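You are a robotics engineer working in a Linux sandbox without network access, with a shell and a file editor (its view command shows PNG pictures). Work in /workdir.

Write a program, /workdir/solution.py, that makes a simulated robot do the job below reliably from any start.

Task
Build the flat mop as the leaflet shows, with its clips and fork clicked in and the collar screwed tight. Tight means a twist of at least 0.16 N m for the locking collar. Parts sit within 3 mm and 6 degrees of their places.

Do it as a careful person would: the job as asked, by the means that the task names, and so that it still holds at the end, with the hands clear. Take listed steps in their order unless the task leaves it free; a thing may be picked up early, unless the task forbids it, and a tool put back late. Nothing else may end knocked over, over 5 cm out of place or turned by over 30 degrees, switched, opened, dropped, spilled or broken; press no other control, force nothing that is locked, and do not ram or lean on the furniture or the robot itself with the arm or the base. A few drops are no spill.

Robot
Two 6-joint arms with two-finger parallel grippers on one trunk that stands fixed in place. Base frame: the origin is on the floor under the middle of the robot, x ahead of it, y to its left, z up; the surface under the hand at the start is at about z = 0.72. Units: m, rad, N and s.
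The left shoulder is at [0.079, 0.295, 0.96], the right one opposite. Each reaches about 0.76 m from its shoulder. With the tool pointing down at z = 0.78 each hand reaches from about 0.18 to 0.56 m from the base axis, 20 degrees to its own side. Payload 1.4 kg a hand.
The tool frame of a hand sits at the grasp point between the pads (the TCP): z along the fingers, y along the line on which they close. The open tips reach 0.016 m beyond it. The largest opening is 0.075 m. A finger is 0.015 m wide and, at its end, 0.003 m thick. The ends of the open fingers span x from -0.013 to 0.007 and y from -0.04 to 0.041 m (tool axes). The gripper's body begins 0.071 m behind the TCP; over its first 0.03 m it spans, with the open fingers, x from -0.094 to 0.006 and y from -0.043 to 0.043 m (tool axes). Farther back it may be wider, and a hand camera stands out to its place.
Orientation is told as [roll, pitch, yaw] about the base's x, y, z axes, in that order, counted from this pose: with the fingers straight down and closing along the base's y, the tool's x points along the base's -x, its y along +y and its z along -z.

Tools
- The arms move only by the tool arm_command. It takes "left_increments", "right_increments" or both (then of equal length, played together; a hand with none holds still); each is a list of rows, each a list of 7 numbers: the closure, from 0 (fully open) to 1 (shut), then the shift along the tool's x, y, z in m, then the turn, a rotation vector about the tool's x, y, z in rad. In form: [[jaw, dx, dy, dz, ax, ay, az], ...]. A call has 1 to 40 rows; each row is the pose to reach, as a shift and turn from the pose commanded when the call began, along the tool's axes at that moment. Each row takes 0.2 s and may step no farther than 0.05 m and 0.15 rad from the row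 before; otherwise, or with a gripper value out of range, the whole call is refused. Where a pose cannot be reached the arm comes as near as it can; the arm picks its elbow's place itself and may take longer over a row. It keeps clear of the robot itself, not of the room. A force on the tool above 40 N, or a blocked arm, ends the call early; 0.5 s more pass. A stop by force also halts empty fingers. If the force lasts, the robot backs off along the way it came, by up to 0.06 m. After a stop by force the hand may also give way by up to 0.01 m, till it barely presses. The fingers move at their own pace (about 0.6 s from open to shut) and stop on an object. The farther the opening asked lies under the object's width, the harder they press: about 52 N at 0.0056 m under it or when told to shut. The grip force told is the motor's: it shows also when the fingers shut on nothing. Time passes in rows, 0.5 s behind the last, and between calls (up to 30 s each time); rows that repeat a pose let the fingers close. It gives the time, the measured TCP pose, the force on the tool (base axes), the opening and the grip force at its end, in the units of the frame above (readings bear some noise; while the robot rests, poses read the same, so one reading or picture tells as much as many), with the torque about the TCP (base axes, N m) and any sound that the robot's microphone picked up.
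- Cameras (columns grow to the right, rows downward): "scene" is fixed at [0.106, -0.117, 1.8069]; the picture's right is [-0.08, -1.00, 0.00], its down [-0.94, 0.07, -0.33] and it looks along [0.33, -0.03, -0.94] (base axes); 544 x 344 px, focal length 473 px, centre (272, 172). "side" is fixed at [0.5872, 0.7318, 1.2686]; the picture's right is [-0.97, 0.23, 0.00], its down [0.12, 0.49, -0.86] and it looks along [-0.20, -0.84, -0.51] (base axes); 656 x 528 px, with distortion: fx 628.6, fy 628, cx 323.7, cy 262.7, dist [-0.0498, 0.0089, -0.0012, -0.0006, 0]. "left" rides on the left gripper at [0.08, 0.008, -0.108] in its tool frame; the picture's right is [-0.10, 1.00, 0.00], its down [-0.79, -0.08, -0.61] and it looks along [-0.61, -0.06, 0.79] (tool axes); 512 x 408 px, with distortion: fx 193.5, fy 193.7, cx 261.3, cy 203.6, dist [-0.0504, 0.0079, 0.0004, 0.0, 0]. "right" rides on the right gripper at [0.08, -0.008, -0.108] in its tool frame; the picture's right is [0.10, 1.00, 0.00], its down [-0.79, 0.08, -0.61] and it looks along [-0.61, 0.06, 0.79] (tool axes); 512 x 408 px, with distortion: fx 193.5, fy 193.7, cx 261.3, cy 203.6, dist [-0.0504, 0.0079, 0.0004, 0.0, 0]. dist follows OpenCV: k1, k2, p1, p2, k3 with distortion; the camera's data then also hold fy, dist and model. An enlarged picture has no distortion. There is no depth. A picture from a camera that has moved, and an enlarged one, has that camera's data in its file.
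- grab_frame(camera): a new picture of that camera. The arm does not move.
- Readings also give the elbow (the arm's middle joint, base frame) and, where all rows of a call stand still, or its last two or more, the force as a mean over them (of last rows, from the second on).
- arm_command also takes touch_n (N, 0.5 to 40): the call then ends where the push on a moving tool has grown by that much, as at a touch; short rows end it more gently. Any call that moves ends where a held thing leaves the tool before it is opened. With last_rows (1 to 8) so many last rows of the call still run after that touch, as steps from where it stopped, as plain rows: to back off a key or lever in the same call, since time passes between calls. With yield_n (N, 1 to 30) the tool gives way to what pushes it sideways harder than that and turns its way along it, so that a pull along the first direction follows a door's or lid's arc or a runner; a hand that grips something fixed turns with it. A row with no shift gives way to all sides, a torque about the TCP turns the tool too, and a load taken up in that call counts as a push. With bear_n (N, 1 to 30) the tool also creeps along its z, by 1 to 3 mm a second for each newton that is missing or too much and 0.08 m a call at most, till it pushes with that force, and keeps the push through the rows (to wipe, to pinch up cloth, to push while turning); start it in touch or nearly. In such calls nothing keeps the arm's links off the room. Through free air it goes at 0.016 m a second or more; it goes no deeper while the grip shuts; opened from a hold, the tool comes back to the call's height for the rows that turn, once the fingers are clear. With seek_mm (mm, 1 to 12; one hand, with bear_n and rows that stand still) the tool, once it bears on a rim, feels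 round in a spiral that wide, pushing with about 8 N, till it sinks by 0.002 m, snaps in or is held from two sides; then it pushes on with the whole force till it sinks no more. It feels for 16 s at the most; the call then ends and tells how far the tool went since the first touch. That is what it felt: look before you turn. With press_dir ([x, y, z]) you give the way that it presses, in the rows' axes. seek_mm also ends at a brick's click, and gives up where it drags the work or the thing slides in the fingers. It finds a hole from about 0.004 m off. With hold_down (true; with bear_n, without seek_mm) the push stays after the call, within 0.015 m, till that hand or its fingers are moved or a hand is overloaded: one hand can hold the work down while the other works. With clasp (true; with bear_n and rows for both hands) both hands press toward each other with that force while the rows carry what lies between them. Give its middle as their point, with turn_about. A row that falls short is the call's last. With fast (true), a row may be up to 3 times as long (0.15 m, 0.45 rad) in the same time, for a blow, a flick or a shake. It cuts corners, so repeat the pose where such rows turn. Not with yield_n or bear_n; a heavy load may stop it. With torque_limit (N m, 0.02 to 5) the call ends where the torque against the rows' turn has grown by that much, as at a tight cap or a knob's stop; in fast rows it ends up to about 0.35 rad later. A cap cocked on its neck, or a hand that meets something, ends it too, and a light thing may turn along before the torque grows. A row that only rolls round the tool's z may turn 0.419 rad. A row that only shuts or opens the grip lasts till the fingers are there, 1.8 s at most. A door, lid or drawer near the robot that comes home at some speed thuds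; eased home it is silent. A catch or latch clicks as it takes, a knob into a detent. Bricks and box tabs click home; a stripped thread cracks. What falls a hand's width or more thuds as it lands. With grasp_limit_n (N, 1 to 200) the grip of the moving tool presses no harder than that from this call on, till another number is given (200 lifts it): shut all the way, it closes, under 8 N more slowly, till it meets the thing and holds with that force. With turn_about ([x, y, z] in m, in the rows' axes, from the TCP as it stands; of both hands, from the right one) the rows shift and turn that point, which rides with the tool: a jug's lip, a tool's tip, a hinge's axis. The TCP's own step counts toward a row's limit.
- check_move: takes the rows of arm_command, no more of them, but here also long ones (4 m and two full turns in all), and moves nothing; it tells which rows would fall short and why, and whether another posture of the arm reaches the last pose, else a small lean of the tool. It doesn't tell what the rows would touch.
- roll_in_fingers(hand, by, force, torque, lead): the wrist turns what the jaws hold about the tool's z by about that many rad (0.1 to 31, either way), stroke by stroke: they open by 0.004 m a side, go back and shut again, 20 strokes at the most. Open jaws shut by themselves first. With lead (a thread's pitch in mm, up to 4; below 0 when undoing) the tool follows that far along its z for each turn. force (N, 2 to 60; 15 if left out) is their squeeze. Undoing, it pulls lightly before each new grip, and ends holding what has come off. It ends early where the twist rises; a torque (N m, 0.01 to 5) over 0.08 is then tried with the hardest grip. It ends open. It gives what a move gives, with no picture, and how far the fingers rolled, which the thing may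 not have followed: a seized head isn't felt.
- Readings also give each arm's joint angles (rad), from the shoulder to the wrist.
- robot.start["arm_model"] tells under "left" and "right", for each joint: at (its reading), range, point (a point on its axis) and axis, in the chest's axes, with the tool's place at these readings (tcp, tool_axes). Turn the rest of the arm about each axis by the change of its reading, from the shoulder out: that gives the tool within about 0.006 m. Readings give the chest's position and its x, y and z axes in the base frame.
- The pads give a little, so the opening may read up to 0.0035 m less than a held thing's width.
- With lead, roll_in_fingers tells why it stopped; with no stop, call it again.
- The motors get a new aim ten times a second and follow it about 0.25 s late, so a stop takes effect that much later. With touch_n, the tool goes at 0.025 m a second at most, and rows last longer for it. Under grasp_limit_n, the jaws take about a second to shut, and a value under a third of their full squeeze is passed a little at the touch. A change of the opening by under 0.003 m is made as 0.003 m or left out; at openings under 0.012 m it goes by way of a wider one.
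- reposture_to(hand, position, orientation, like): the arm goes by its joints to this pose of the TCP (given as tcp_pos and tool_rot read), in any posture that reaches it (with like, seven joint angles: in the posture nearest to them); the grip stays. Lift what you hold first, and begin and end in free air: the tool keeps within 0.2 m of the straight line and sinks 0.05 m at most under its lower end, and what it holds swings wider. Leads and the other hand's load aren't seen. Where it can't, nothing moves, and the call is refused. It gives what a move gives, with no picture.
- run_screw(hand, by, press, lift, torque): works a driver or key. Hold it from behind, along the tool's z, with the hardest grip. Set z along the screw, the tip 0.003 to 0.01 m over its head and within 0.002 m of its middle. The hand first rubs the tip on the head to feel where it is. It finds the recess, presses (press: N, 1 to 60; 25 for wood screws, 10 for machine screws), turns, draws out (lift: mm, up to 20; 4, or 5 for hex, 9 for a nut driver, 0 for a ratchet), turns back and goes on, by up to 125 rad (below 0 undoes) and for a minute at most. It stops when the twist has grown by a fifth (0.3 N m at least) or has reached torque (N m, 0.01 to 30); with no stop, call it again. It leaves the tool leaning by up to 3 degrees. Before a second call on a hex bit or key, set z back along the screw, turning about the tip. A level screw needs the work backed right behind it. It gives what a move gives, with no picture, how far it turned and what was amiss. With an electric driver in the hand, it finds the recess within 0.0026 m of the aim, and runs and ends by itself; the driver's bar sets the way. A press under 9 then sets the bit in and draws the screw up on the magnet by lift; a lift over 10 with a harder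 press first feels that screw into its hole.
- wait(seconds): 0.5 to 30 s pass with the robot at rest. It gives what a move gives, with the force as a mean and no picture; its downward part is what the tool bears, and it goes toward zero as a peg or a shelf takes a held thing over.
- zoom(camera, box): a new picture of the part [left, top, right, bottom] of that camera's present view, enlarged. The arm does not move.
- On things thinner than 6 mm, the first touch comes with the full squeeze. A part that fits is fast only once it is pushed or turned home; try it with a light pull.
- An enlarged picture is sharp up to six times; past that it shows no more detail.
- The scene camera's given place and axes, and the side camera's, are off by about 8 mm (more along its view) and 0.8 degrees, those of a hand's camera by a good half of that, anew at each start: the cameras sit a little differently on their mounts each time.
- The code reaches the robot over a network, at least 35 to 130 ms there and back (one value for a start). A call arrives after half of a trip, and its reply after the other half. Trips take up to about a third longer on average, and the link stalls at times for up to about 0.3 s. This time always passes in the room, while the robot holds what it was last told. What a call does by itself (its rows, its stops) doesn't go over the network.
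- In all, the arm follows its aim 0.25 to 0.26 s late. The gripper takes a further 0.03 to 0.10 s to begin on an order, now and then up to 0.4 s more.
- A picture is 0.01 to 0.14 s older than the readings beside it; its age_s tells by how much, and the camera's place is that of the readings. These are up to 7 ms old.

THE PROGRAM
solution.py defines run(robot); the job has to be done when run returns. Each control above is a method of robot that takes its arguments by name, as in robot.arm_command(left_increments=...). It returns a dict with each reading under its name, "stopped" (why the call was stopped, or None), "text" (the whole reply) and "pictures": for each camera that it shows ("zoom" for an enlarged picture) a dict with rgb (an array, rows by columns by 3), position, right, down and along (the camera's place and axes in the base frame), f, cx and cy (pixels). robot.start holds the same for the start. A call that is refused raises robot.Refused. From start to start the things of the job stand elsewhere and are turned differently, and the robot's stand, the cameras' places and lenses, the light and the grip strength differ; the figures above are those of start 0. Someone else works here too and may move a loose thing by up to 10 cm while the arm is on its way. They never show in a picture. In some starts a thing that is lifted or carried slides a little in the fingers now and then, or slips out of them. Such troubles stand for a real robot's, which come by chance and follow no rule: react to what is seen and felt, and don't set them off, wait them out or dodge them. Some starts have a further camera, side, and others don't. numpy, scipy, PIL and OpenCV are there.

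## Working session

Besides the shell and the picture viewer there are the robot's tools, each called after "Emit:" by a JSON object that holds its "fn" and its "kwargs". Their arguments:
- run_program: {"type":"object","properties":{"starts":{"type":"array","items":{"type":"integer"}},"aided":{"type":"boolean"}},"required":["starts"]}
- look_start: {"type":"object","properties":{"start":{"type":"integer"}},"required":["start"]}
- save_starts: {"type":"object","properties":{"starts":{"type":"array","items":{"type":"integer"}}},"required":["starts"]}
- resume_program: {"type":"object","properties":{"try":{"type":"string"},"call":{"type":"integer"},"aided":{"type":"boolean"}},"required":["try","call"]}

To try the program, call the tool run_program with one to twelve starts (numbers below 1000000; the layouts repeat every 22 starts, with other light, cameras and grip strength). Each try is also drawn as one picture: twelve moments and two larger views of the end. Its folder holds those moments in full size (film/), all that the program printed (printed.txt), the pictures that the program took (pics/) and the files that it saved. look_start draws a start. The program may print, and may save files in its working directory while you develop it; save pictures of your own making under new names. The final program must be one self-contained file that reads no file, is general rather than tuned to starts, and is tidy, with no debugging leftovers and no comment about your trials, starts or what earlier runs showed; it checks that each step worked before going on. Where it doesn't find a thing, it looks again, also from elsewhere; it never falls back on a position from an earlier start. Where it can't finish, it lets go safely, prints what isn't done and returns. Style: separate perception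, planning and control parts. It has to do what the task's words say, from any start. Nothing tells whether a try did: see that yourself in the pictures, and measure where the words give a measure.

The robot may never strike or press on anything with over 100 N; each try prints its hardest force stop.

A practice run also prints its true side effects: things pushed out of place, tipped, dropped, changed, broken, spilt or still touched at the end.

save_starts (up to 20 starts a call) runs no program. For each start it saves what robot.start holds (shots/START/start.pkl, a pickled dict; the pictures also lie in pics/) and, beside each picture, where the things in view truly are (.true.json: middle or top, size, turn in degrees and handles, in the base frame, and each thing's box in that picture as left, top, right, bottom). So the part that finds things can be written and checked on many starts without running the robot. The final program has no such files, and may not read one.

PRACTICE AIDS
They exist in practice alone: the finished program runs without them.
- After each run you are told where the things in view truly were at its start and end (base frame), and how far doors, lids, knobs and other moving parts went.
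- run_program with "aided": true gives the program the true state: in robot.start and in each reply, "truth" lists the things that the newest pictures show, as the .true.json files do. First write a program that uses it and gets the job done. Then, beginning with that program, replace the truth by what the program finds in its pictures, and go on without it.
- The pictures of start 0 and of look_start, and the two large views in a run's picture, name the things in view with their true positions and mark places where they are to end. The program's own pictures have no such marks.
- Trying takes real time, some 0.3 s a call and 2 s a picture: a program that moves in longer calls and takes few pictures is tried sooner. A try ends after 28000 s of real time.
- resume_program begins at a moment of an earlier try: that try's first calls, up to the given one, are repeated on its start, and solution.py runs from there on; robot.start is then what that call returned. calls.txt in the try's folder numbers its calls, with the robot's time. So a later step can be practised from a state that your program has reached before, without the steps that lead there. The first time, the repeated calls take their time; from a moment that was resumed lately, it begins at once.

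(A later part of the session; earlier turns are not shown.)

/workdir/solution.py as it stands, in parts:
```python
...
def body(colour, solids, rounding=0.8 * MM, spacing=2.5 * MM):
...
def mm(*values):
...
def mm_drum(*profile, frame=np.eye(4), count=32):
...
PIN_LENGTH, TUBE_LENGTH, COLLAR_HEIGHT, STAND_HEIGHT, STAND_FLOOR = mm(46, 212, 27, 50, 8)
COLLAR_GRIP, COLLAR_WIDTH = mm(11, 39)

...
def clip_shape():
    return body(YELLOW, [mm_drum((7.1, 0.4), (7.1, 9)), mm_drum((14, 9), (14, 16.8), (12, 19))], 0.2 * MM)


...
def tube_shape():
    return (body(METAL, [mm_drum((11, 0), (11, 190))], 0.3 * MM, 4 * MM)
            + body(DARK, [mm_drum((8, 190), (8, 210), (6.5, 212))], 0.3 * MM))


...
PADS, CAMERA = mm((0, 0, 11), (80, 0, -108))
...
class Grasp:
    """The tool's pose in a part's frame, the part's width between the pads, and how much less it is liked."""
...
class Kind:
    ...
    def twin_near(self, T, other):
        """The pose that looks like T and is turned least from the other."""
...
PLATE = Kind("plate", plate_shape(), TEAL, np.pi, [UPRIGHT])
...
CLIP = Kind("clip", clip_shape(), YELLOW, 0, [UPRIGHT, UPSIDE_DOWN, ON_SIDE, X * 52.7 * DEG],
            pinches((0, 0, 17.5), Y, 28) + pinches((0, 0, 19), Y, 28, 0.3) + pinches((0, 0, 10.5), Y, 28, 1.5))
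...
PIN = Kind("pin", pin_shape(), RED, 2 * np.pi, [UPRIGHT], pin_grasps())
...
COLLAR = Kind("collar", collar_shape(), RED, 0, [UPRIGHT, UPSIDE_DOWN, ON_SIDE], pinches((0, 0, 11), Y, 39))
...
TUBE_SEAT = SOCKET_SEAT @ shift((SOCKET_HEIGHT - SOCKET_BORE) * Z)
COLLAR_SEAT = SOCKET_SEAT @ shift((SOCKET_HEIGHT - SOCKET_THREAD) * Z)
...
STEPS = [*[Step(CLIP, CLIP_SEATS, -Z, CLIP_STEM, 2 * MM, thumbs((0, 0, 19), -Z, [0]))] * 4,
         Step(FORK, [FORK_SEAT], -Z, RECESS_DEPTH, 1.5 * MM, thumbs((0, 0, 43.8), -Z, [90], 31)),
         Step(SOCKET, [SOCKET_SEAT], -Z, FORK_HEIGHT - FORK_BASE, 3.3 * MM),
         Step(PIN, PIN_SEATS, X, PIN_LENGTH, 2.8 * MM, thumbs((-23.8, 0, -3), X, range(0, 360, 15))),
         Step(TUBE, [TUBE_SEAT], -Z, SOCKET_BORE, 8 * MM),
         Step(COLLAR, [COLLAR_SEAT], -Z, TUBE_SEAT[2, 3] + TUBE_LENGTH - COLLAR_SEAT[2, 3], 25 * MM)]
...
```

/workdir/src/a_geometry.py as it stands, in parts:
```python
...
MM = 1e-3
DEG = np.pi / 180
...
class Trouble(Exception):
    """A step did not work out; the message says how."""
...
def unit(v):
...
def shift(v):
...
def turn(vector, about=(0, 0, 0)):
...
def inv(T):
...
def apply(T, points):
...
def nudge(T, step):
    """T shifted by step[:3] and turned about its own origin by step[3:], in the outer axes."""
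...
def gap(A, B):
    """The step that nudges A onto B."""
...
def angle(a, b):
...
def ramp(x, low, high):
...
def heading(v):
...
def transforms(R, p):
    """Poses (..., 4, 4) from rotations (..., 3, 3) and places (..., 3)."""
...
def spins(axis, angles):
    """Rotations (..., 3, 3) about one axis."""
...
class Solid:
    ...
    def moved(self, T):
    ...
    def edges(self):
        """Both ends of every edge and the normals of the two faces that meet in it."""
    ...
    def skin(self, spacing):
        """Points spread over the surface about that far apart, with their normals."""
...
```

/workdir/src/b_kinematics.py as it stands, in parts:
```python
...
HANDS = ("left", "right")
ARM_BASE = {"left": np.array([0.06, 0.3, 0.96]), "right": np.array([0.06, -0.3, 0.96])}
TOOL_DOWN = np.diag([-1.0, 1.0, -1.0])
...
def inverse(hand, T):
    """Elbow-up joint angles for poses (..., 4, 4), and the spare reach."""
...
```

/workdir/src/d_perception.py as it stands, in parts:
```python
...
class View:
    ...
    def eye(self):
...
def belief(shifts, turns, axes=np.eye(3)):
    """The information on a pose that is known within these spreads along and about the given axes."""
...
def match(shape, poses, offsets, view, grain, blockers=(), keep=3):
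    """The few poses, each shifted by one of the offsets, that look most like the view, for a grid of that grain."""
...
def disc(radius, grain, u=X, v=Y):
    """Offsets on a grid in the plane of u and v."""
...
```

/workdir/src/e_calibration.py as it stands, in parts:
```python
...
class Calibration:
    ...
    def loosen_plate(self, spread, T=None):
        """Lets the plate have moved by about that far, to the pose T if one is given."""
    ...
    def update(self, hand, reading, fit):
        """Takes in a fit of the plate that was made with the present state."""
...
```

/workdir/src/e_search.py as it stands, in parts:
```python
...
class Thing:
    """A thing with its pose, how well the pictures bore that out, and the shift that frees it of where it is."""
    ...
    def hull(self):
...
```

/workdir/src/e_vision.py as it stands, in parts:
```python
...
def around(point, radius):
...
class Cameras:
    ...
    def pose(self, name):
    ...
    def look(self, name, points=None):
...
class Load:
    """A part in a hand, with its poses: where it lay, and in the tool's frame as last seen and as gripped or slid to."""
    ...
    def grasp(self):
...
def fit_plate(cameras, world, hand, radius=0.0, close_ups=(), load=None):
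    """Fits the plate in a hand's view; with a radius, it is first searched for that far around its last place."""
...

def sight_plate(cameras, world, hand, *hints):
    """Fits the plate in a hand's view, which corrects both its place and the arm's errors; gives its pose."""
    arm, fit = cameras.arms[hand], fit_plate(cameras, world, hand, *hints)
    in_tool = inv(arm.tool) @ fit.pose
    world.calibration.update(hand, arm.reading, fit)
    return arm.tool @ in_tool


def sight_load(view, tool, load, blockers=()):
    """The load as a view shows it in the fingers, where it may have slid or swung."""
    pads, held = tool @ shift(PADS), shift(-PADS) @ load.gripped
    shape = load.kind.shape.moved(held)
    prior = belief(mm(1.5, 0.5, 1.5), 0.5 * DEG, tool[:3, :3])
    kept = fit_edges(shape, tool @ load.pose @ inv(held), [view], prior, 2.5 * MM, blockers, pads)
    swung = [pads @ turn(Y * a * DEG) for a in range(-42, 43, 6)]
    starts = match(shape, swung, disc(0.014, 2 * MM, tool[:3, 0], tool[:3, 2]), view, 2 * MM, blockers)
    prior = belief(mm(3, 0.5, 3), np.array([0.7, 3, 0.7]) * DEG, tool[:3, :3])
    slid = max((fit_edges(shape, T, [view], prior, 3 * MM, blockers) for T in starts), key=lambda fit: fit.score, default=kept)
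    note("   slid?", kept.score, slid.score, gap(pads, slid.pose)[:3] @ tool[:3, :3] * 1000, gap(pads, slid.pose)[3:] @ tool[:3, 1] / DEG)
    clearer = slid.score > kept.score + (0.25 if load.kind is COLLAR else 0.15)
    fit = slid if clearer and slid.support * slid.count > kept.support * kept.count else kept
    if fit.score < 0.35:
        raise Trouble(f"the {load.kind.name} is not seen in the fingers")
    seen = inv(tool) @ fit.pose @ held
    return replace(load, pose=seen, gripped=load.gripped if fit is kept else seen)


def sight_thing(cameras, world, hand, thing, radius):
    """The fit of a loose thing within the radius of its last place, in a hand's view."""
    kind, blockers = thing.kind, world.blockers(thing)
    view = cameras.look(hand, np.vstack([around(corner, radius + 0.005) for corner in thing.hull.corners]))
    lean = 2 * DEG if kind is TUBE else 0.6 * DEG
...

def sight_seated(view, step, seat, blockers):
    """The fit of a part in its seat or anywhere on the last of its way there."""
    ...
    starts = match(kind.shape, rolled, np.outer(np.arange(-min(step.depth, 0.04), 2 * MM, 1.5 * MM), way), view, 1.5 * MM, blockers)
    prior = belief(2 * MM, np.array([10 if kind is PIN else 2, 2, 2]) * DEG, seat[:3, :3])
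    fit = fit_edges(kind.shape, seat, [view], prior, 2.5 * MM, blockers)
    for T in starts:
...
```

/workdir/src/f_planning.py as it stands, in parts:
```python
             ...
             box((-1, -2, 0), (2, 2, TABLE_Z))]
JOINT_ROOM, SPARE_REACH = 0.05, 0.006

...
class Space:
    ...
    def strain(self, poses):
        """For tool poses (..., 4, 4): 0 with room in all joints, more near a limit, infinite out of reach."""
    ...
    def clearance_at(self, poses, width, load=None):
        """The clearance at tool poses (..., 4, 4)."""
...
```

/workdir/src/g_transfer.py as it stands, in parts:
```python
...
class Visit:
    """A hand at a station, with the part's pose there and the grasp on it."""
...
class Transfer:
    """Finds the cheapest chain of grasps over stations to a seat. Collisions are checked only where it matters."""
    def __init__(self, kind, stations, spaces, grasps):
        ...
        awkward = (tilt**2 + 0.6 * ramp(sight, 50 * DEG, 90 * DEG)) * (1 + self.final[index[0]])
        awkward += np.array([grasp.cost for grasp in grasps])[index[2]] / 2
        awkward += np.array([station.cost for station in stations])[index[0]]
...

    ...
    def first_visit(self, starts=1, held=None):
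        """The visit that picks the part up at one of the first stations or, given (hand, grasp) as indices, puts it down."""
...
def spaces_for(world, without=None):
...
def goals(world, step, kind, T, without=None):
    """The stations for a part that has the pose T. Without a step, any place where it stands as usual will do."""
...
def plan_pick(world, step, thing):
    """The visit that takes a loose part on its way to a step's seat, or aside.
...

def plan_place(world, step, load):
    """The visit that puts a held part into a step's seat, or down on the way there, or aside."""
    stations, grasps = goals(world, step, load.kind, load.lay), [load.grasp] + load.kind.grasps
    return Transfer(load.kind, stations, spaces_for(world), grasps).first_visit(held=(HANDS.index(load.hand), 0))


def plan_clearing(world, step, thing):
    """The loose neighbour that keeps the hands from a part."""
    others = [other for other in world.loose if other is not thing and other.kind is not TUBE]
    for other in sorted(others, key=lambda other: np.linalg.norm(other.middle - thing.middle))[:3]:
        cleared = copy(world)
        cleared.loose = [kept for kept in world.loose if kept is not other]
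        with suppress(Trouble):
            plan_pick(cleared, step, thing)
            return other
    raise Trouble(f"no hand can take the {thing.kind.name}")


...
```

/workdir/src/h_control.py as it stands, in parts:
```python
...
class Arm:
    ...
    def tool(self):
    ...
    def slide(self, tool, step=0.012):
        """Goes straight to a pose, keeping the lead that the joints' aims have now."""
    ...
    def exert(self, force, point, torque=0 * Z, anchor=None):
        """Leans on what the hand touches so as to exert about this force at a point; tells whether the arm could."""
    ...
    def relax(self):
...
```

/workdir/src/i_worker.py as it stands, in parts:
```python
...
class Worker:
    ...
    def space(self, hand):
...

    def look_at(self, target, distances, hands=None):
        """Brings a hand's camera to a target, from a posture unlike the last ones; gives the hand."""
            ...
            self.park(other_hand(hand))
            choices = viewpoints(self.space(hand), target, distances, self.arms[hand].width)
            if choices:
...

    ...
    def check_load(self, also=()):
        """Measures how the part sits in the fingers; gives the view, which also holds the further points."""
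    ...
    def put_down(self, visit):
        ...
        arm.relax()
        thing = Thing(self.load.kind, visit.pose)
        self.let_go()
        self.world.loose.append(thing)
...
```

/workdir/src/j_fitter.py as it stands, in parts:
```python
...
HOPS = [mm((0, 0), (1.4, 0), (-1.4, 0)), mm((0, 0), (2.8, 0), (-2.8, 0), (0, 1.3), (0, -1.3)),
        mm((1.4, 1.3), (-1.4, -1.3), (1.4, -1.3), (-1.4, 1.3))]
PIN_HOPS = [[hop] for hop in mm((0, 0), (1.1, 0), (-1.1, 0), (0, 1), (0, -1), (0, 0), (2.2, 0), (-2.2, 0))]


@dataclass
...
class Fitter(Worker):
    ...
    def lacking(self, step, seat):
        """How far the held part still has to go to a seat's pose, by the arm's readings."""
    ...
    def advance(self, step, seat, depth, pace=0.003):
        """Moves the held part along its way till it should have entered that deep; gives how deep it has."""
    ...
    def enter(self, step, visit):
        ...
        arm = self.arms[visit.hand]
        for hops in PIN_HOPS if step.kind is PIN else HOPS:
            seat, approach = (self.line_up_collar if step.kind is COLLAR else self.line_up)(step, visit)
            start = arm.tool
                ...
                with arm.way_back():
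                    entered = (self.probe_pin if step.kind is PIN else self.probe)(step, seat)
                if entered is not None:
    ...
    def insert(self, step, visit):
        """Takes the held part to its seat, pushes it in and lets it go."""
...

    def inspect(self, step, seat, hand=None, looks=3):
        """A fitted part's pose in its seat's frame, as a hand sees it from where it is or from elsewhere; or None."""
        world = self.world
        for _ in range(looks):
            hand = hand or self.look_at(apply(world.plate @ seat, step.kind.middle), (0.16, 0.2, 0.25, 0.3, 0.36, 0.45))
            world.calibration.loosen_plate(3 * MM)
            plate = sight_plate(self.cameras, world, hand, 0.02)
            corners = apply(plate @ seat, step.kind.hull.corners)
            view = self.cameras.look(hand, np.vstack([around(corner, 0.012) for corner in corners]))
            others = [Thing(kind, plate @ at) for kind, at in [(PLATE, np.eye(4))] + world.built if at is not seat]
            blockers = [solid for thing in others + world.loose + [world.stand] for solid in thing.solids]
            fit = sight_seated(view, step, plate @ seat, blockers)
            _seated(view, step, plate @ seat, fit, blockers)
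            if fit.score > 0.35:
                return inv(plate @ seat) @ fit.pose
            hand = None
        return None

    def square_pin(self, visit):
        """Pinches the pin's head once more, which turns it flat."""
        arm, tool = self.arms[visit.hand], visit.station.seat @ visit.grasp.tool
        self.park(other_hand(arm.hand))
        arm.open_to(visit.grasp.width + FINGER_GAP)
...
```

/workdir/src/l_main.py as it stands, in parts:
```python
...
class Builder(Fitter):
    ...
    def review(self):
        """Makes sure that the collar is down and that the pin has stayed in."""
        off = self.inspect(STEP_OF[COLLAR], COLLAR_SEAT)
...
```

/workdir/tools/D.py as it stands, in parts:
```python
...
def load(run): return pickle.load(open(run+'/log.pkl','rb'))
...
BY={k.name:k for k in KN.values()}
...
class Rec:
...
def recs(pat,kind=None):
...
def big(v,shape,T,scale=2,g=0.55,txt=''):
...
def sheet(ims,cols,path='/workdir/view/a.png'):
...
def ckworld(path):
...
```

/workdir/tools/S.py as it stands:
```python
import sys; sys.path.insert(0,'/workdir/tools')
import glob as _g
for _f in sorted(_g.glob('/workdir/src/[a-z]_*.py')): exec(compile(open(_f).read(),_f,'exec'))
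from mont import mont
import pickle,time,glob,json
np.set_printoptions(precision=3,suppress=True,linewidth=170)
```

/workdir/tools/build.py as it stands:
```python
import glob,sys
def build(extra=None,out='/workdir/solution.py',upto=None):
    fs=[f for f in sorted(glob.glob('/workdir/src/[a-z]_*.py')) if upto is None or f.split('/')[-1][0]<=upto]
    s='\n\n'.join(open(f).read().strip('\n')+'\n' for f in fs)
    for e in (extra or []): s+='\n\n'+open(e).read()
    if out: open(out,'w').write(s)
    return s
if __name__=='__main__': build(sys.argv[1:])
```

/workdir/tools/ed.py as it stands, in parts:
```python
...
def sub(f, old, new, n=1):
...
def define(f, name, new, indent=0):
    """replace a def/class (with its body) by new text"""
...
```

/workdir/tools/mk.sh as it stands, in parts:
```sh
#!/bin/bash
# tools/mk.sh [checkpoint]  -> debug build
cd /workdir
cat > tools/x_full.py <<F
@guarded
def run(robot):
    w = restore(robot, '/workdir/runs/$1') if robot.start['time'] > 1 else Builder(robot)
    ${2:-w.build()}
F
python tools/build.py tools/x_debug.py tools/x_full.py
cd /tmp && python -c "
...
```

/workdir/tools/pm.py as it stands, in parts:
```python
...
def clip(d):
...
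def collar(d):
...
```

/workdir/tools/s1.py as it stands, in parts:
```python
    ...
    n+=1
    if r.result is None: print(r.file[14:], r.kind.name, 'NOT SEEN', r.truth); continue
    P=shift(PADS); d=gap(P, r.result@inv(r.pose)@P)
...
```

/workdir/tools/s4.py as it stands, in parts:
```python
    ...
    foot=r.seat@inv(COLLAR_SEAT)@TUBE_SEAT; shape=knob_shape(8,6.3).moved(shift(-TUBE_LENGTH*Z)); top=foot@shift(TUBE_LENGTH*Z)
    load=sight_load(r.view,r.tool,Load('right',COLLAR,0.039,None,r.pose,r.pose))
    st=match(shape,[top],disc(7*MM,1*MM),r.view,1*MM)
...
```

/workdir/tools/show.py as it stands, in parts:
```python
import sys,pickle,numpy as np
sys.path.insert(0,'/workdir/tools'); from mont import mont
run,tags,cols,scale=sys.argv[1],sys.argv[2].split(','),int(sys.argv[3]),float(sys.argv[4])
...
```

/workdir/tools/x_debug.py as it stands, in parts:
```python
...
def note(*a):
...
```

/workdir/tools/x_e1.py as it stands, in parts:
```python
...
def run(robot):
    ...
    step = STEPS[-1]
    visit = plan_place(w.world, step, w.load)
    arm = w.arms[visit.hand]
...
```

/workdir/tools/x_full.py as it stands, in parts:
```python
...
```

View /workdir/view/a.png

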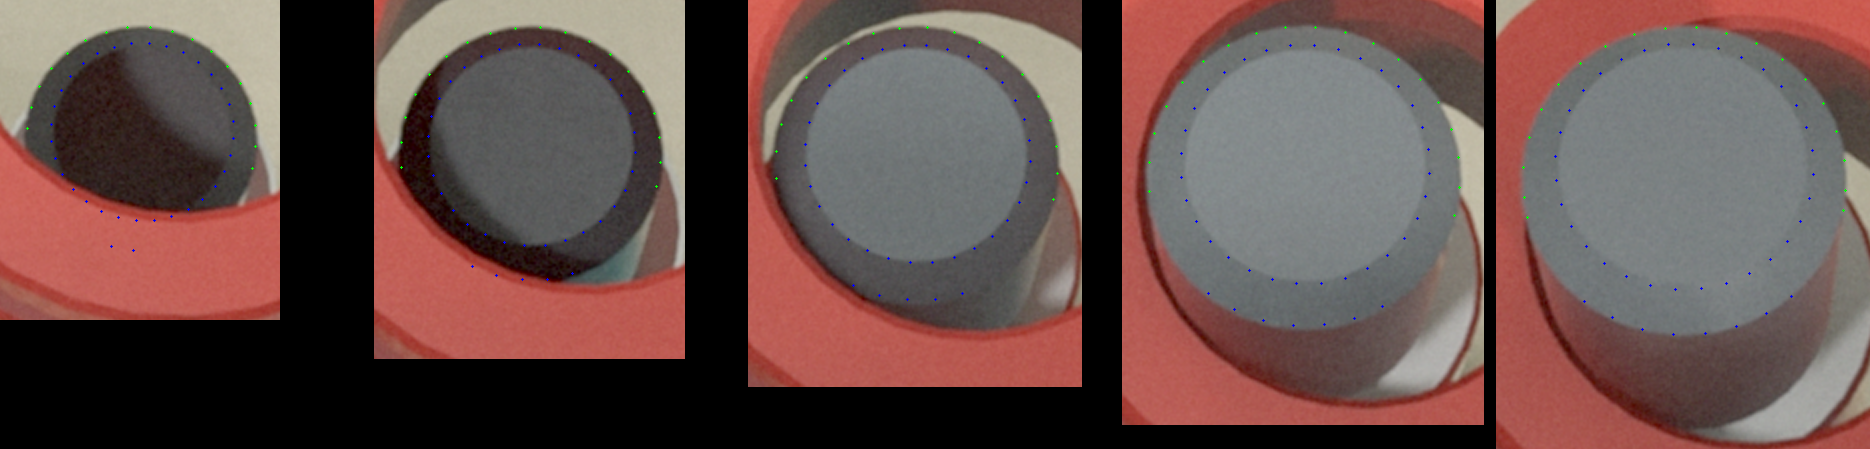

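```bash
cd /workdir; cat > /tmp/e1.py <<'F'
import sys; sys.path.insert(0,'/workdir/tools')
from ed import *
sub('c_models', '[mm_drum((7.1, 0.4), (7.1, 9)), mm_drum', '[mm_drum((5.7, 0), (7.1, 1.4), (7.1, 9)), mm_drum')
sub('c_models', '''            + body(DARK, [mm_drum((8, 190), (8, 210), (6.5, 212))], 0.3 * MM))
''', '''            + body(DARK, [mm_drum((8, 190), (8, 210), (6.2, 212))], 0.3 * MM))


def knob_shape():
    """The end of the knob on the tube, which is all that shows of it through the collar."""
    shape = body(DARK, [mm_drum((8, -22), (8, -2), (6.2, 0))], 0.1 * MM, 1.5 * MM)
    return replace(shape, edges=shape.edges[shape.edges[:, 2] > -3 * MM], skin=shape.skin[shape.skin[:, 2] > -3 * MM])
''')
define('e_vision', 'sight_plate', '''
def sight_plate(cameras, world, hand, *hints):
    """Fits the plate in a hand's view, which corrects both its place and the arm's errors; gives its pose.

    What this view tells little about is taken from the earlier ones.
    """
    arm, fit = cameras.arms[hand], fit_plate(cameras, world, hand, *hints)
    in_tool = inv(arm.tool) @ fit.pose
    world.calibration.update(hand, arm.reading, fit)
    seen, known = arm.tool @ in_tool, belief(1.2 * MM, 0.3 * DEG)
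    step = np.linalg.solve(fit.information / 4 + known, known @ gap(seen, world.plate))
    note("   fused", step[:3] * 1000, step[3:] / DEG, "of", gap(seen, world.plate)[:3] * 1000)
    return nudge(seen, step)
''')
define('e_vision', 'sight_load', '''
def sight_load(view, tool, load, blockers=()):
    """The load as a view shows it in the fingers, where it may have slid or, if nothing else fits, swung far."""
    pads, held = tool @ shift(PADS), shift(-PADS) @ load.gripped
    shape = load.kind.shape.moved(held)
    prior = belief(mm(1.5, 0.5, 1.5), 0.5 * DEG, tool[:3, :3])
    fit = kept = fit_edges(shape, tool @ load.pose @ inv(held), [view], prior, 2.5 * MM, blockers, pads)
    prior = belief(mm(3, 0.5, 3), np.array([0.7, 2, 0.7]) * DEG, tool[:3, :3])
    for swings in ((0,), range(-42, 43, 6)):
        swung = [pads @ turn(Y * a * DEG) for a in swings]
        starts = match(shape, swung, disc(0.014, 2 * MM, tool[:3, 0], tool[:3, 2]), view, 2 * MM, blockers)
        slid = max((fit_edges(shape, T, [view], prior, 3 * MM, blockers) for T in starts),
                   key=lambda fit: fit.score, default=kept)
        note("   slid?", kept.score, slid.score, gap(pads, slid.pose)[:3] @ tool[:3, :3] * 1000, gap(pads, slid.pose)[3:] @ tool[:3, 1] / DEG)
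        if slid.score > fit.score + 0.18 and slid.support * slid.count > fit.support * fit.count:
            fit = slid
        if fit.score > 0.45:
            break
    if fit.score < 0.35:
        raise Trouble(f"the {load.kind.name} is not seen in the fingers")
    seen = inv(tool) @ fit.pose @ held
    return replace(load, pose=seen, gripped=load.gripped if fit is kept else seen)
''')
sub('e_vision', '''def sight_seated(''', '''def sight_knob(view, place):
    """Where the end of the tube's knob is, near a place under the collar; or None."""
    shape, prior = knob_shape(), belief(mm(5, 5, 1), 0.2 * DEG)
    starts = match(shape, [shift(place)], disc(7 * MM, 1 * MM), view, 1 * MM)
    fit = max((fit_edges(shape, T, [view], prior, 1.5 * MM) for T in starts), key=lambda fit: fit.support, default=None)
    return fit.pose[:3, 3] if fit and fit.support > 0.7 else None


def sight_seated(''')
sub('e_vision', '''    prior = belief(2 * MM, np.array([10 if kind is PIN else 2, 2, 2]) * DEG, seat[:3, :3])
''', '''    shifts, turns = ((3, 0.8, 0.8), (10, 2, 2)) if kind is PIN else ((2, 2, 2), (2, 2, 2))
    prior = belief(mm(*shifts), np.array(turns) * DEG, seat[:3, :3])
''')
sub('g_transfer', '''        awkward += np.array([grasp.cost''', '''        awkward += 4 * (kind is CLIP) * self.final[index[0]] * ramp(sight, 70 * DEG, 78 * DEG)
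        awkward += np.array([grasp.cost''')
define('g_transfer', 'plan_place', '''
def plan_place(world, step, load):
    """The visit that puts a held part into a step's seat, or down on the way there, or aside.

    If the hand can't set it down as it should stand, it is set down leaning, as little as will do.
    """
    stations, hand = goals(world, step, load.kind, load.lay), HANDS.index(load.hand)
    for lean in (0, 8, -8, 16, -16, 30, -30, 50, -50):
        supposed = Grasp(inv(turn(Y * lean * DEG, PADS) @ load.pose), load.width)
        allowed = [station for station in stations if lean == 0 or station.seat is None]
        with suppress(Trouble):
            visit = Transfer(load.kind, allowed, spaces_for(world), [supposed] + load.kind.grasps).first_visit(held=(hand, 0))
            T = visit.tool @ load.pose
            rise = np.subtract(*(apply(A, load.kind.hull.corners)[:, 2].min() for A in (visit.pose, T)))
            return Visit(load.hand, visit.station, shift(rise * Z) @ T, load.grasp)
    raise Trouble(f"there is no place for the {load.kind.name}")
''')
sub('i_worker', '''        thing = Thing(self.load.kind, visit.pose)
''', '''        thing = Thing(self.load.kind, self.load.kind.twin_near(visit.station.pose, visit.pose))
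''')
define('f_planning', 'viewpoints', '''
def viewpoints(space, target, distances, width, across=0 * Z, count=400):
    """Free joint angles at which the hand's camera sees a target past the fingers, the nearest distances first.

    The line of sight may be asked to run across a direction.
    """
    chance, sight, found = np.random.default_rng(1), unit((-0.35, 0, 0.94)), []
    for distance in distances:
        yaws = heading(target - ARM_BASE[space.hand]) + chance.uniform(-1.4, 1.4, count)
        R = spins(Z, yaws) @ spins(-Y, chance.uniform(-0.5, 0.9, count)) @ TOOL_DOWN
        poses = transforms(R, target - R @ (CAMERA + distance * sight))
        poses = poses[(space.strain(poses) < 0.7) & (np.abs(R @ sight @ across) < ACROSS)][:40]
        if len(poses):
            found += list(inverse(space.hand, poses[space.clearance_at(poses, width) >= 0.03])[0])
        if len(found) >= 25:
            break
    return found
''')
sub('f_planning', 'JOINT_ROOM, SPARE_REACH = 0.05, 0.006', 'JOINT_ROOM, SPARE_REACH, ACROSS = 0.05, 0.006, np.cos(58 * DEG)')
sub('i_worker', 'def look_at(self, target, distances, hands=None):', 'def look_at(self, target, distances, hands=None, across=0 * Z):')
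sub('i_worker', 'distances, self.arms[hand].width)', 'distances, self.arms[hand].width, across)')
define('j_fitter', 'inspect', '''
    def inspect(self, step, seat, hand=None, looks=3):
        """A fitted part's pose in its seat's frame, as a hand sees it from where it is or from elsewhere; or None."""
        world = self.world
        middle = apply(world.plate @ seat, step.kind.middle)
        across = (world.plate @ seat)[:3, :3] @ step.way * (step.kind is PIN)
        for _ in range(looks):
            if not hand or abs(unit(middle - self.cameras.pose(hand)[:3, 3]) @ across) > ACROSS:
                hand = self.look_at(middle, (0.16, 0.2, 0.25, 0.3, 0.36, 0.45), across=across)
            world.calibration.loosen_plate(3 * MM)
            plate = sight_plate(self.cameras, world, hand, 0.02)
            corners = apply(plate @ seat, step.kind.hull.corners)
            view = self.cameras.look(hand, np.vstack([around(corner, 0.012) for corner in corners]))
            others = [Thing(kind, plate @ at) for kind, at in [(PLATE, np.eye(4))] + world.built if at is not seat]
            blockers = [solid for thing in others + world.loose + [world.stand] for solid in thing.solids]
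            fit = sight_seated(view, step, plate @ seat, blockers)
            _seated(view, step, plate @ seat, fit, blockers)
            if fit.score > 0.35:
                return inv(plate @ seat) @ fit.pose
            hand = None
        return None
''', 4)
define('j_fitter', 'probe', '''
    def probe(self, step, seat, depth=12 * MM):
        """Tries the held part in the opening that it stands before; gives the seat's pose if it goes in that deep."""
        arm, entered = self.arms[self.load.hand], self.advance(step, seat, depth)
        note("IN", step.kind.name, "entered", entered * 1000, "of", depth * 1000, arm.push)
        if entered < depth - 5 * MM:
            arm.exert(4 * seat[:3, :3] @ step.way, apply(arm.tool, PADS))
            entered = step.depth - self.lacking(step, seat)
            note("  nudged", entered * 1000, arm.push)
        return seat if entered > depth - 6.5 * MM else None

    def centre_collar(self, seat, tolerance):
        """Moves the collar aside till the tube's knob, seen through it, is in its middle."""
        arm, height = self.arms[self.load.hand], apply(seat @ inv(COLLAR_SEAT) @ TUBE_SEAT, TUBE_LENGTH * Z)[2]
        for _ in range(4):
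            view = self.check_load()
            lip = apply(arm.tool @ self.load.pose, COLLAR_LIP * Z)
            knob = sight_knob(view, np.r_[lip[:2], height])
            note("  knob", None if knob is None else (knob - lip) * 1000)
            if knob is None or np.linalg.norm((knob - lip)[:2]) < tolerance:
                return
            arm.slide(shift((knob - lip) * (1, 1, 0)) @ arm.tool)

    def probe_collar(self, step, seat):
        """Lowers the collar over the knob and then over the tube's shoulder, on which its lip may land."""
        for depth in mm(14, 28):
            if self.probe(step, seat, depth) is None:
                return None
            self.centre_collar(seat, 1.2 * MM)
        for _ in range(4):
            self.advance(step, seat, 37 * MM)
            self.centre_collar(seat, 0.6 * MM)
            if self.probe(step, seat, 53 * MM) is not None:
                return seat
            self.arms[self.load.hand].relax()
        return None
''', 4)
sub('c_models', 'COLLAR_GRIP, COLLAR_WIDTH = mm(11, 39)', 'COLLAR_GRIP, COLLAR_LIP, COLLAR_WIDTH = mm(11, 21, 39)')
sub('j_fitter', '''        for hops in PIN_HOPS if step.kind is PIN else HOPS:
''', '''        probe = {PIN: self.probe_pin, COLLAR: self.probe_collar}.get(step.kind, self.probe)
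        for hops in {PIN: PIN_HOPS, COLLAR: COLLAR_HOPS}.get(step.kind, HOPS):
''')
sub('j_fitter', 'entered = (self.probe_pin if step.kind is PIN else self.probe)(step, seat)', 'entered = probe(step, seat)')
sub('j_fitter', '''(2.2, 0), (-2.2, 0))]
''', '''(2.2, 0), (-2.2, 0))]
COLLAR_HOPS = [mm((0, 0))] * 3
''')
F
python /tmp/e1.py; cat > tools/s5.py <<'F'
from D import *
from multiprocessing import Pool
def one(f):
    r=Rec(f); L=Load('right',r.kind,r.width,None,r.pose,r.gripped)
    out=[]; globals()['note']=lambda *a: out.append(a)
    import S; S.note=lambda *a: out.append(a)
    try: res=sight_load(r.view,r.tool,L,r.blockers)
    except Trouble as e: return f,r.kind.name,None,None,None,r.truth
    P=shift(PADS); d=gap(P,res.pose@inv(r.pose)@P)
    return f,r.kind.name,d,out,res.gripped is not L.gripped,r.truth+' now %.0f'%np.degrees(angle((r.tool@res.pose)[:3,2],Z))
fs=sorted(glob.glob('/workdir/runs/0[23]*/rec/*_load.pkl'))
R=Pool(4).map(one,fs)
for k in BY:
    s=[o[3][0][1] for o in R if o[1]==k and o[3]]
    if s: print(k,len(s),np.percentile(s,[0,5,25,50]))
for f,k,d,out,slid,tr in R:
    if d is None: print(f,'NOT SEEN'); continue
    if slid or len(out)>1: print(f[14:].replace('/rec/',' ')[:-9],k,(d[:3]*1000).round(1),(d[3:]/DEG).round(1),[(round(a[1],2),round(a[2],2)) for a in out],slid,tr[tr.find('tilt'):])
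F
nproc; time tools/py tools/s5.py
```

```text
2multiprocessing.pool.RemoteTraceback: 
"""
Traceback (most recent call last):
  File "/workdir/tools/s5.py", line 4, in one
    r=Rec(f); L=Load('right',r.kind,r.width,None,r.pose,r.gripped)
                                                        ^^^^^^^^^
AttributeError: 'Rec' object has no attribute 'gripped'
"""

The above exception was the direct cause of the following exception:

Traceback (most recent call last):
  File "/workdir/tools/s5.py", line 12, in <module>
    R=Pool(4).map(one,fs)
AttributeError: 'Rec' object has no attribute 'gripped'

real	0m43.316s
user	1m18.658s
sys	0m4.400s
```

```bash
cd /workdir; sed -i 's/r.pose,r.gripped)/r.pose,getattr(r,"gripped",r.pose))/; s/Pool(4)/Pool(2)/' tools/s5.py; time tools/py tools/s5.py
```

```text
clip 282 [0.337 0.493 0.585 0.65 ]
fork 78 [0.339 0.463 0.696 0.783]
socket 45 [0.493 0.53  0.661 0.695]
pin 135 [0.122 0.671 0.842 0.917]
tube 49 [0.437 0.725 0.817 0.867]
collar 70 [0.42  0.468 0.519 0.654]
025_start2 195 clip [-2.1 -0.1  4.6] [-0.  1. -0.] [(np.float64(0.34), np.float64(0.57))] True tilt 0 now 1
025_start5 392 tube [ 5.6 -0.1  1.5] [0.6 4.2 0.2] [(np.float64(0.44), np.float64(0.88))] True tilt 1 now 1
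025_start5 397 tube [ 4.6 -0.2  2.1] [ 0.1  3.5 -0. ] [(np.float64(0.67), np.float64(0.92))] True tilt 3 now 3
025_start6 249 fork [-1.8  0.1  0.6] [ 0.1  0.6 -0.1] [(np.float64(0.41), np.float64(0.54)), (np.float64(0.41), np.float64(0.54))] False tilt 90 now 90
026_start6 296 fork [0.4 0.2 0.2] [-0.1 -0.3  0.1] [(np.float64(0.43), np.float64(0.43)), (np.float64(0.43), np.float64(0.35))] False tilt 90 now 90
027_start8 249 fork [-1.1 -0.   1.7] [-0.1 -0.1  0.3] [(np.float64(0.36), np.float64(0.44)), (np.float64(0.36), np.float64(0.44))] False tilt 89 now 89
029_start10 410 pin [1.5 0.1 2.9] [0.2 3.4 0.3] [(np.float64(0.51), np.float64(0.84))] True tilt 4 now 3
031_start10 333 clip [ 0.6 -0.  -0.7] [ 0.   0.5 -0. ] [(np.float64(0.4), np.float64(0.4)), (np.float64(0.4), np.float64(0.4))] False tilt 3 now 3
031_start10 339 clip [ 0.5 -0.1 -0.5] [ 0.1  0.3 -0. ] [(np.float64(0.41), np.float64(0.43)), (np.float64(0.41), np.float64(0.48))] False tilt 1 now 1
031_start10 346 clip [ 0.7  0.  -0.8] [-0.   0.3  0. ] [(np.float64(0.42), np.float64(0.44)), (np.float64(0.42), np.float64(0.43))] False tilt 0 now 0
031_start10 483 pin [-5.8  0.1  4.2] [ 0.3 -0.9  0.5] [(np.float64(0.12), np.float64(0.58))] True tilt 1 now 1
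031_start10 796 collar [-1.4 -0.   1.3] [ 0.1 -0.2  0.1] [(np.float64(0.42), np.float64(0.58)), (np.float64(0.42), np.float64(0.58))] False tilt 3 now 3
031_start10 830 collar [-0.  0.  0.] [ 0. -0.  0.] [(np.float64(0.43), np.float64(0.53)), (np.float64(0.43), np.float64(0.56))] False tilt 3 now 3
031_start11 122 clip [ 0.5 -0.1 -1.3] [-0.  -0.1 -0. ] [(np.float64(0.43), np.float64(0.6)), (np.float64(0.43), np.float64(0.6))] False tilt 1 now 0
031_start9 069 clip [ 0.4  0.  -0.4] [0.  0.4 0. ] [(np.float64(0.36), np.float64(0.28)), (np.float64(0.36), np.float64(0.27))] False tilt 0 now 0
031_start9 074 clip [ 0.4 -0.  -0.4] [ 0.   0.3 -0. ] [(np.float64(0.37), np.float64(0.27)), (np.float64(0.37), np.float64(0.4))] False tilt 1 now 0
031_start9 202 fork [-4.4  0.  -4. ] [-0.1 -0.9 -0.1] [(np.float64(0.34), np.float64(0.59))] True tilt 89 now 89
real	0m41.424s
user	1m15.565s
sys	0m5.411s
```

```bash
cd /workdir; cat > tools/s2.py <<'F'
from D import *
ims=[]
for f in ('031_start9/rec/069','031_start9/rec/074','031_start10/rec/333','031_start11/rec/122','027_start8/rec/249','026_start6/rec/296','031_start10/rec/796','031_start12/rec/097'):
    r=recs(f+'_load.pkl')[0]
    res=sight_load(r.view,r.tool,Load('right',r.kind,r.width,None,r.pose,getattr(r,'gripped',r.pose)),r.blockers)
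    ft=fit_edges(r.kind.shape,r.tool@res.pose,[r.view],belief(0.01*MM,0.01*DEG),0.9*MM,r.blockers)
    im=big(r.view,r.kind.shape,r.tool@res.pose,2,0.7,'%s %.2f %.2f'%(f[-3:],ft.support,ft.colour)); s=min(380/im.shape[0],380/im.shape[1]); ims.append(cv2.resize(im,None,fx=s,fy=s))
sheet(ims,4)
F
tools/py tools/s2.py
```

```text
(no output)
```

View /workdir/view/a.png

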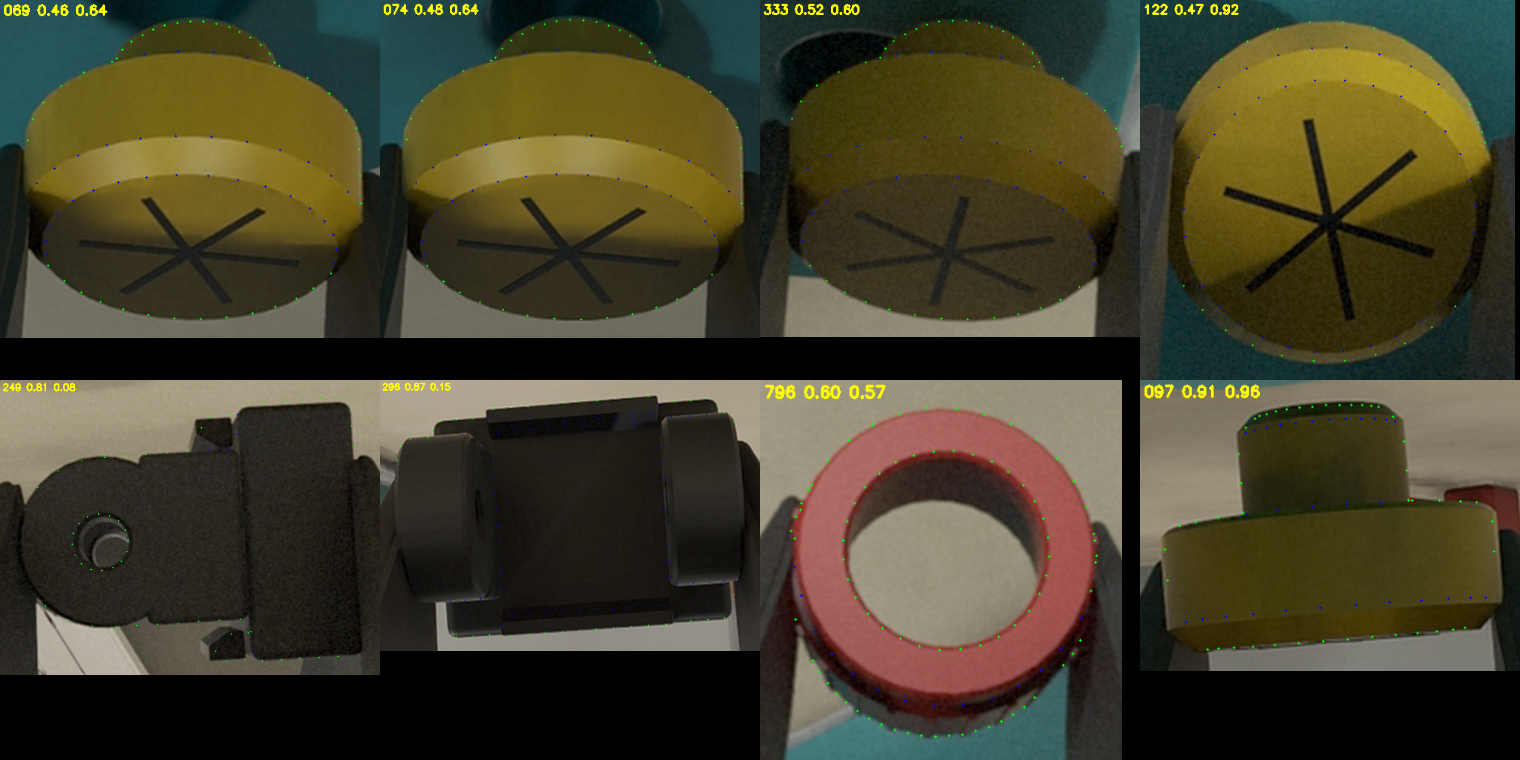

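```bash
cd /workdir; cat > /tmp/e2.py <<'F'
import sys; sys.path.insert(0,'/workdir/tools')
from ed import *
sub('e_vision', '''    if fit.score < 0.35:
        raise Trouble(f"the {load''', '''    if fit.score < 0.25:
        raise Trouble(f"the {load''')
sub('l_main', 'Makes sure that the collar is down and that the pin has stayed in.', 'Makes sure by sight that the collar has gone down its thread.')
F
python /tmp/e2.py; cat > /tmp/t.py <<'F'
from D import *
w=ckworld('031_start12/ck_249.pkl')
t=time.time(); v=plan_place(w,STEPS[1],w.load); print(time.time()-t, v.station.seat is None, v.pose, v.tool[:3,3])
w=ckworld('031_start12/ck_081.pkl')
for th in w.loose:
    if th.kind is CLIP:
        tr=Transfer.first_visit
        def fv(s,*a,**k):
            v=tr(s,*a,**k); print(th.middle,[u.hand[0]+'%d'%(np.degrees(np.arccos(-u.tool[2,2].clip(-1,1)))*np.sign(-u.tool[2,0])) for u in s.chain],s.total); return v
        Transfer.first_visit=fv; plan_pick(w,STEPS[1],th); Transfer.first_visit=tr
F
tools/py /tmp/t.py; tools/mk.sh
```

```text
Traceback (most recent call last):
  File "/tmp/t.py", line 3, in <module>
    t=time.time(); v=plan_place(w,STEPS[1],w.load); print(time.time()-t, v.station.seat is None, v.pose, v.tool[:3,3])
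                     ~~~~~~~~~~^^^^^^^^^^^^^^^^^^^
  File "/workdir/src/g_transfer.py", line 183, in plan_place
    raise Trouble(f"there is no place for the {load.kind.name}")
S.Trouble: there is no place for the clip
```

```bash
cd /workdir; cat > /tmp/e2.py <<'F'
import sys; sys.path.insert(0,'/workdir/tools')
from ed import *
define('g_transfer', 'plan_place', '''
def plan_place(world, step, load):
    """The visit that puts a held part into a step's seat, or down on the way there, or aside.

    If there is no such way, the part is set down leaning, as little as will do.
    """
    for goal, lean in [(step, 0)] + [(None, a * DEG) for a in (0, 8, -8, 16, -16, 30, -30, 50, -50)]:
        grasps = [Grasp(inv(turn(Y * lean, PADS) @ load.pose), load.width)] + load.kind.grasps
        with suppress(Trouble):
            transfer = Transfer(load.kind, goals(world, goal, load.kind, load.lay), spaces_for(world), grasps)
            visit = transfer.first_visit(held=(HANDS.index(load.hand), 0))
            T = visit.tool @ load.pose
            rise = np.subtract(*(apply(A, load.kind.hull.corners)[:, 2].min() for A in (visit.pose, T)))
            return Visit(load.hand, visit.station, shift(rise * Z) @ T, load.grasp)
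    raise Trouble(f"there is no place for the {load.kind.name}")
''')
F
python /tmp/e2.py; tools/py /tmp/t.py; tools/mk.sh
```

```text
0.8897533416748047 True [[ 0.957 -0.259  0.134  0.467]
 [ 0.256  0.966  0.036 -0.076]
 [-0.139 -0.     0.99   0.721]
 [ 0.     0.     0.     1.   ]] [ 0.465 -0.076  0.747]
[0.738 0.167 0.729] ['l52', 'l52', 'r0', 'r0'] 6.439725148825769
[0.542 0.017 0.729] ['l-22', 'l-22'] 1.399517748465466
[0.476 0.308 0.729] ['l0', 'l0'] 0.30012353774918754
```

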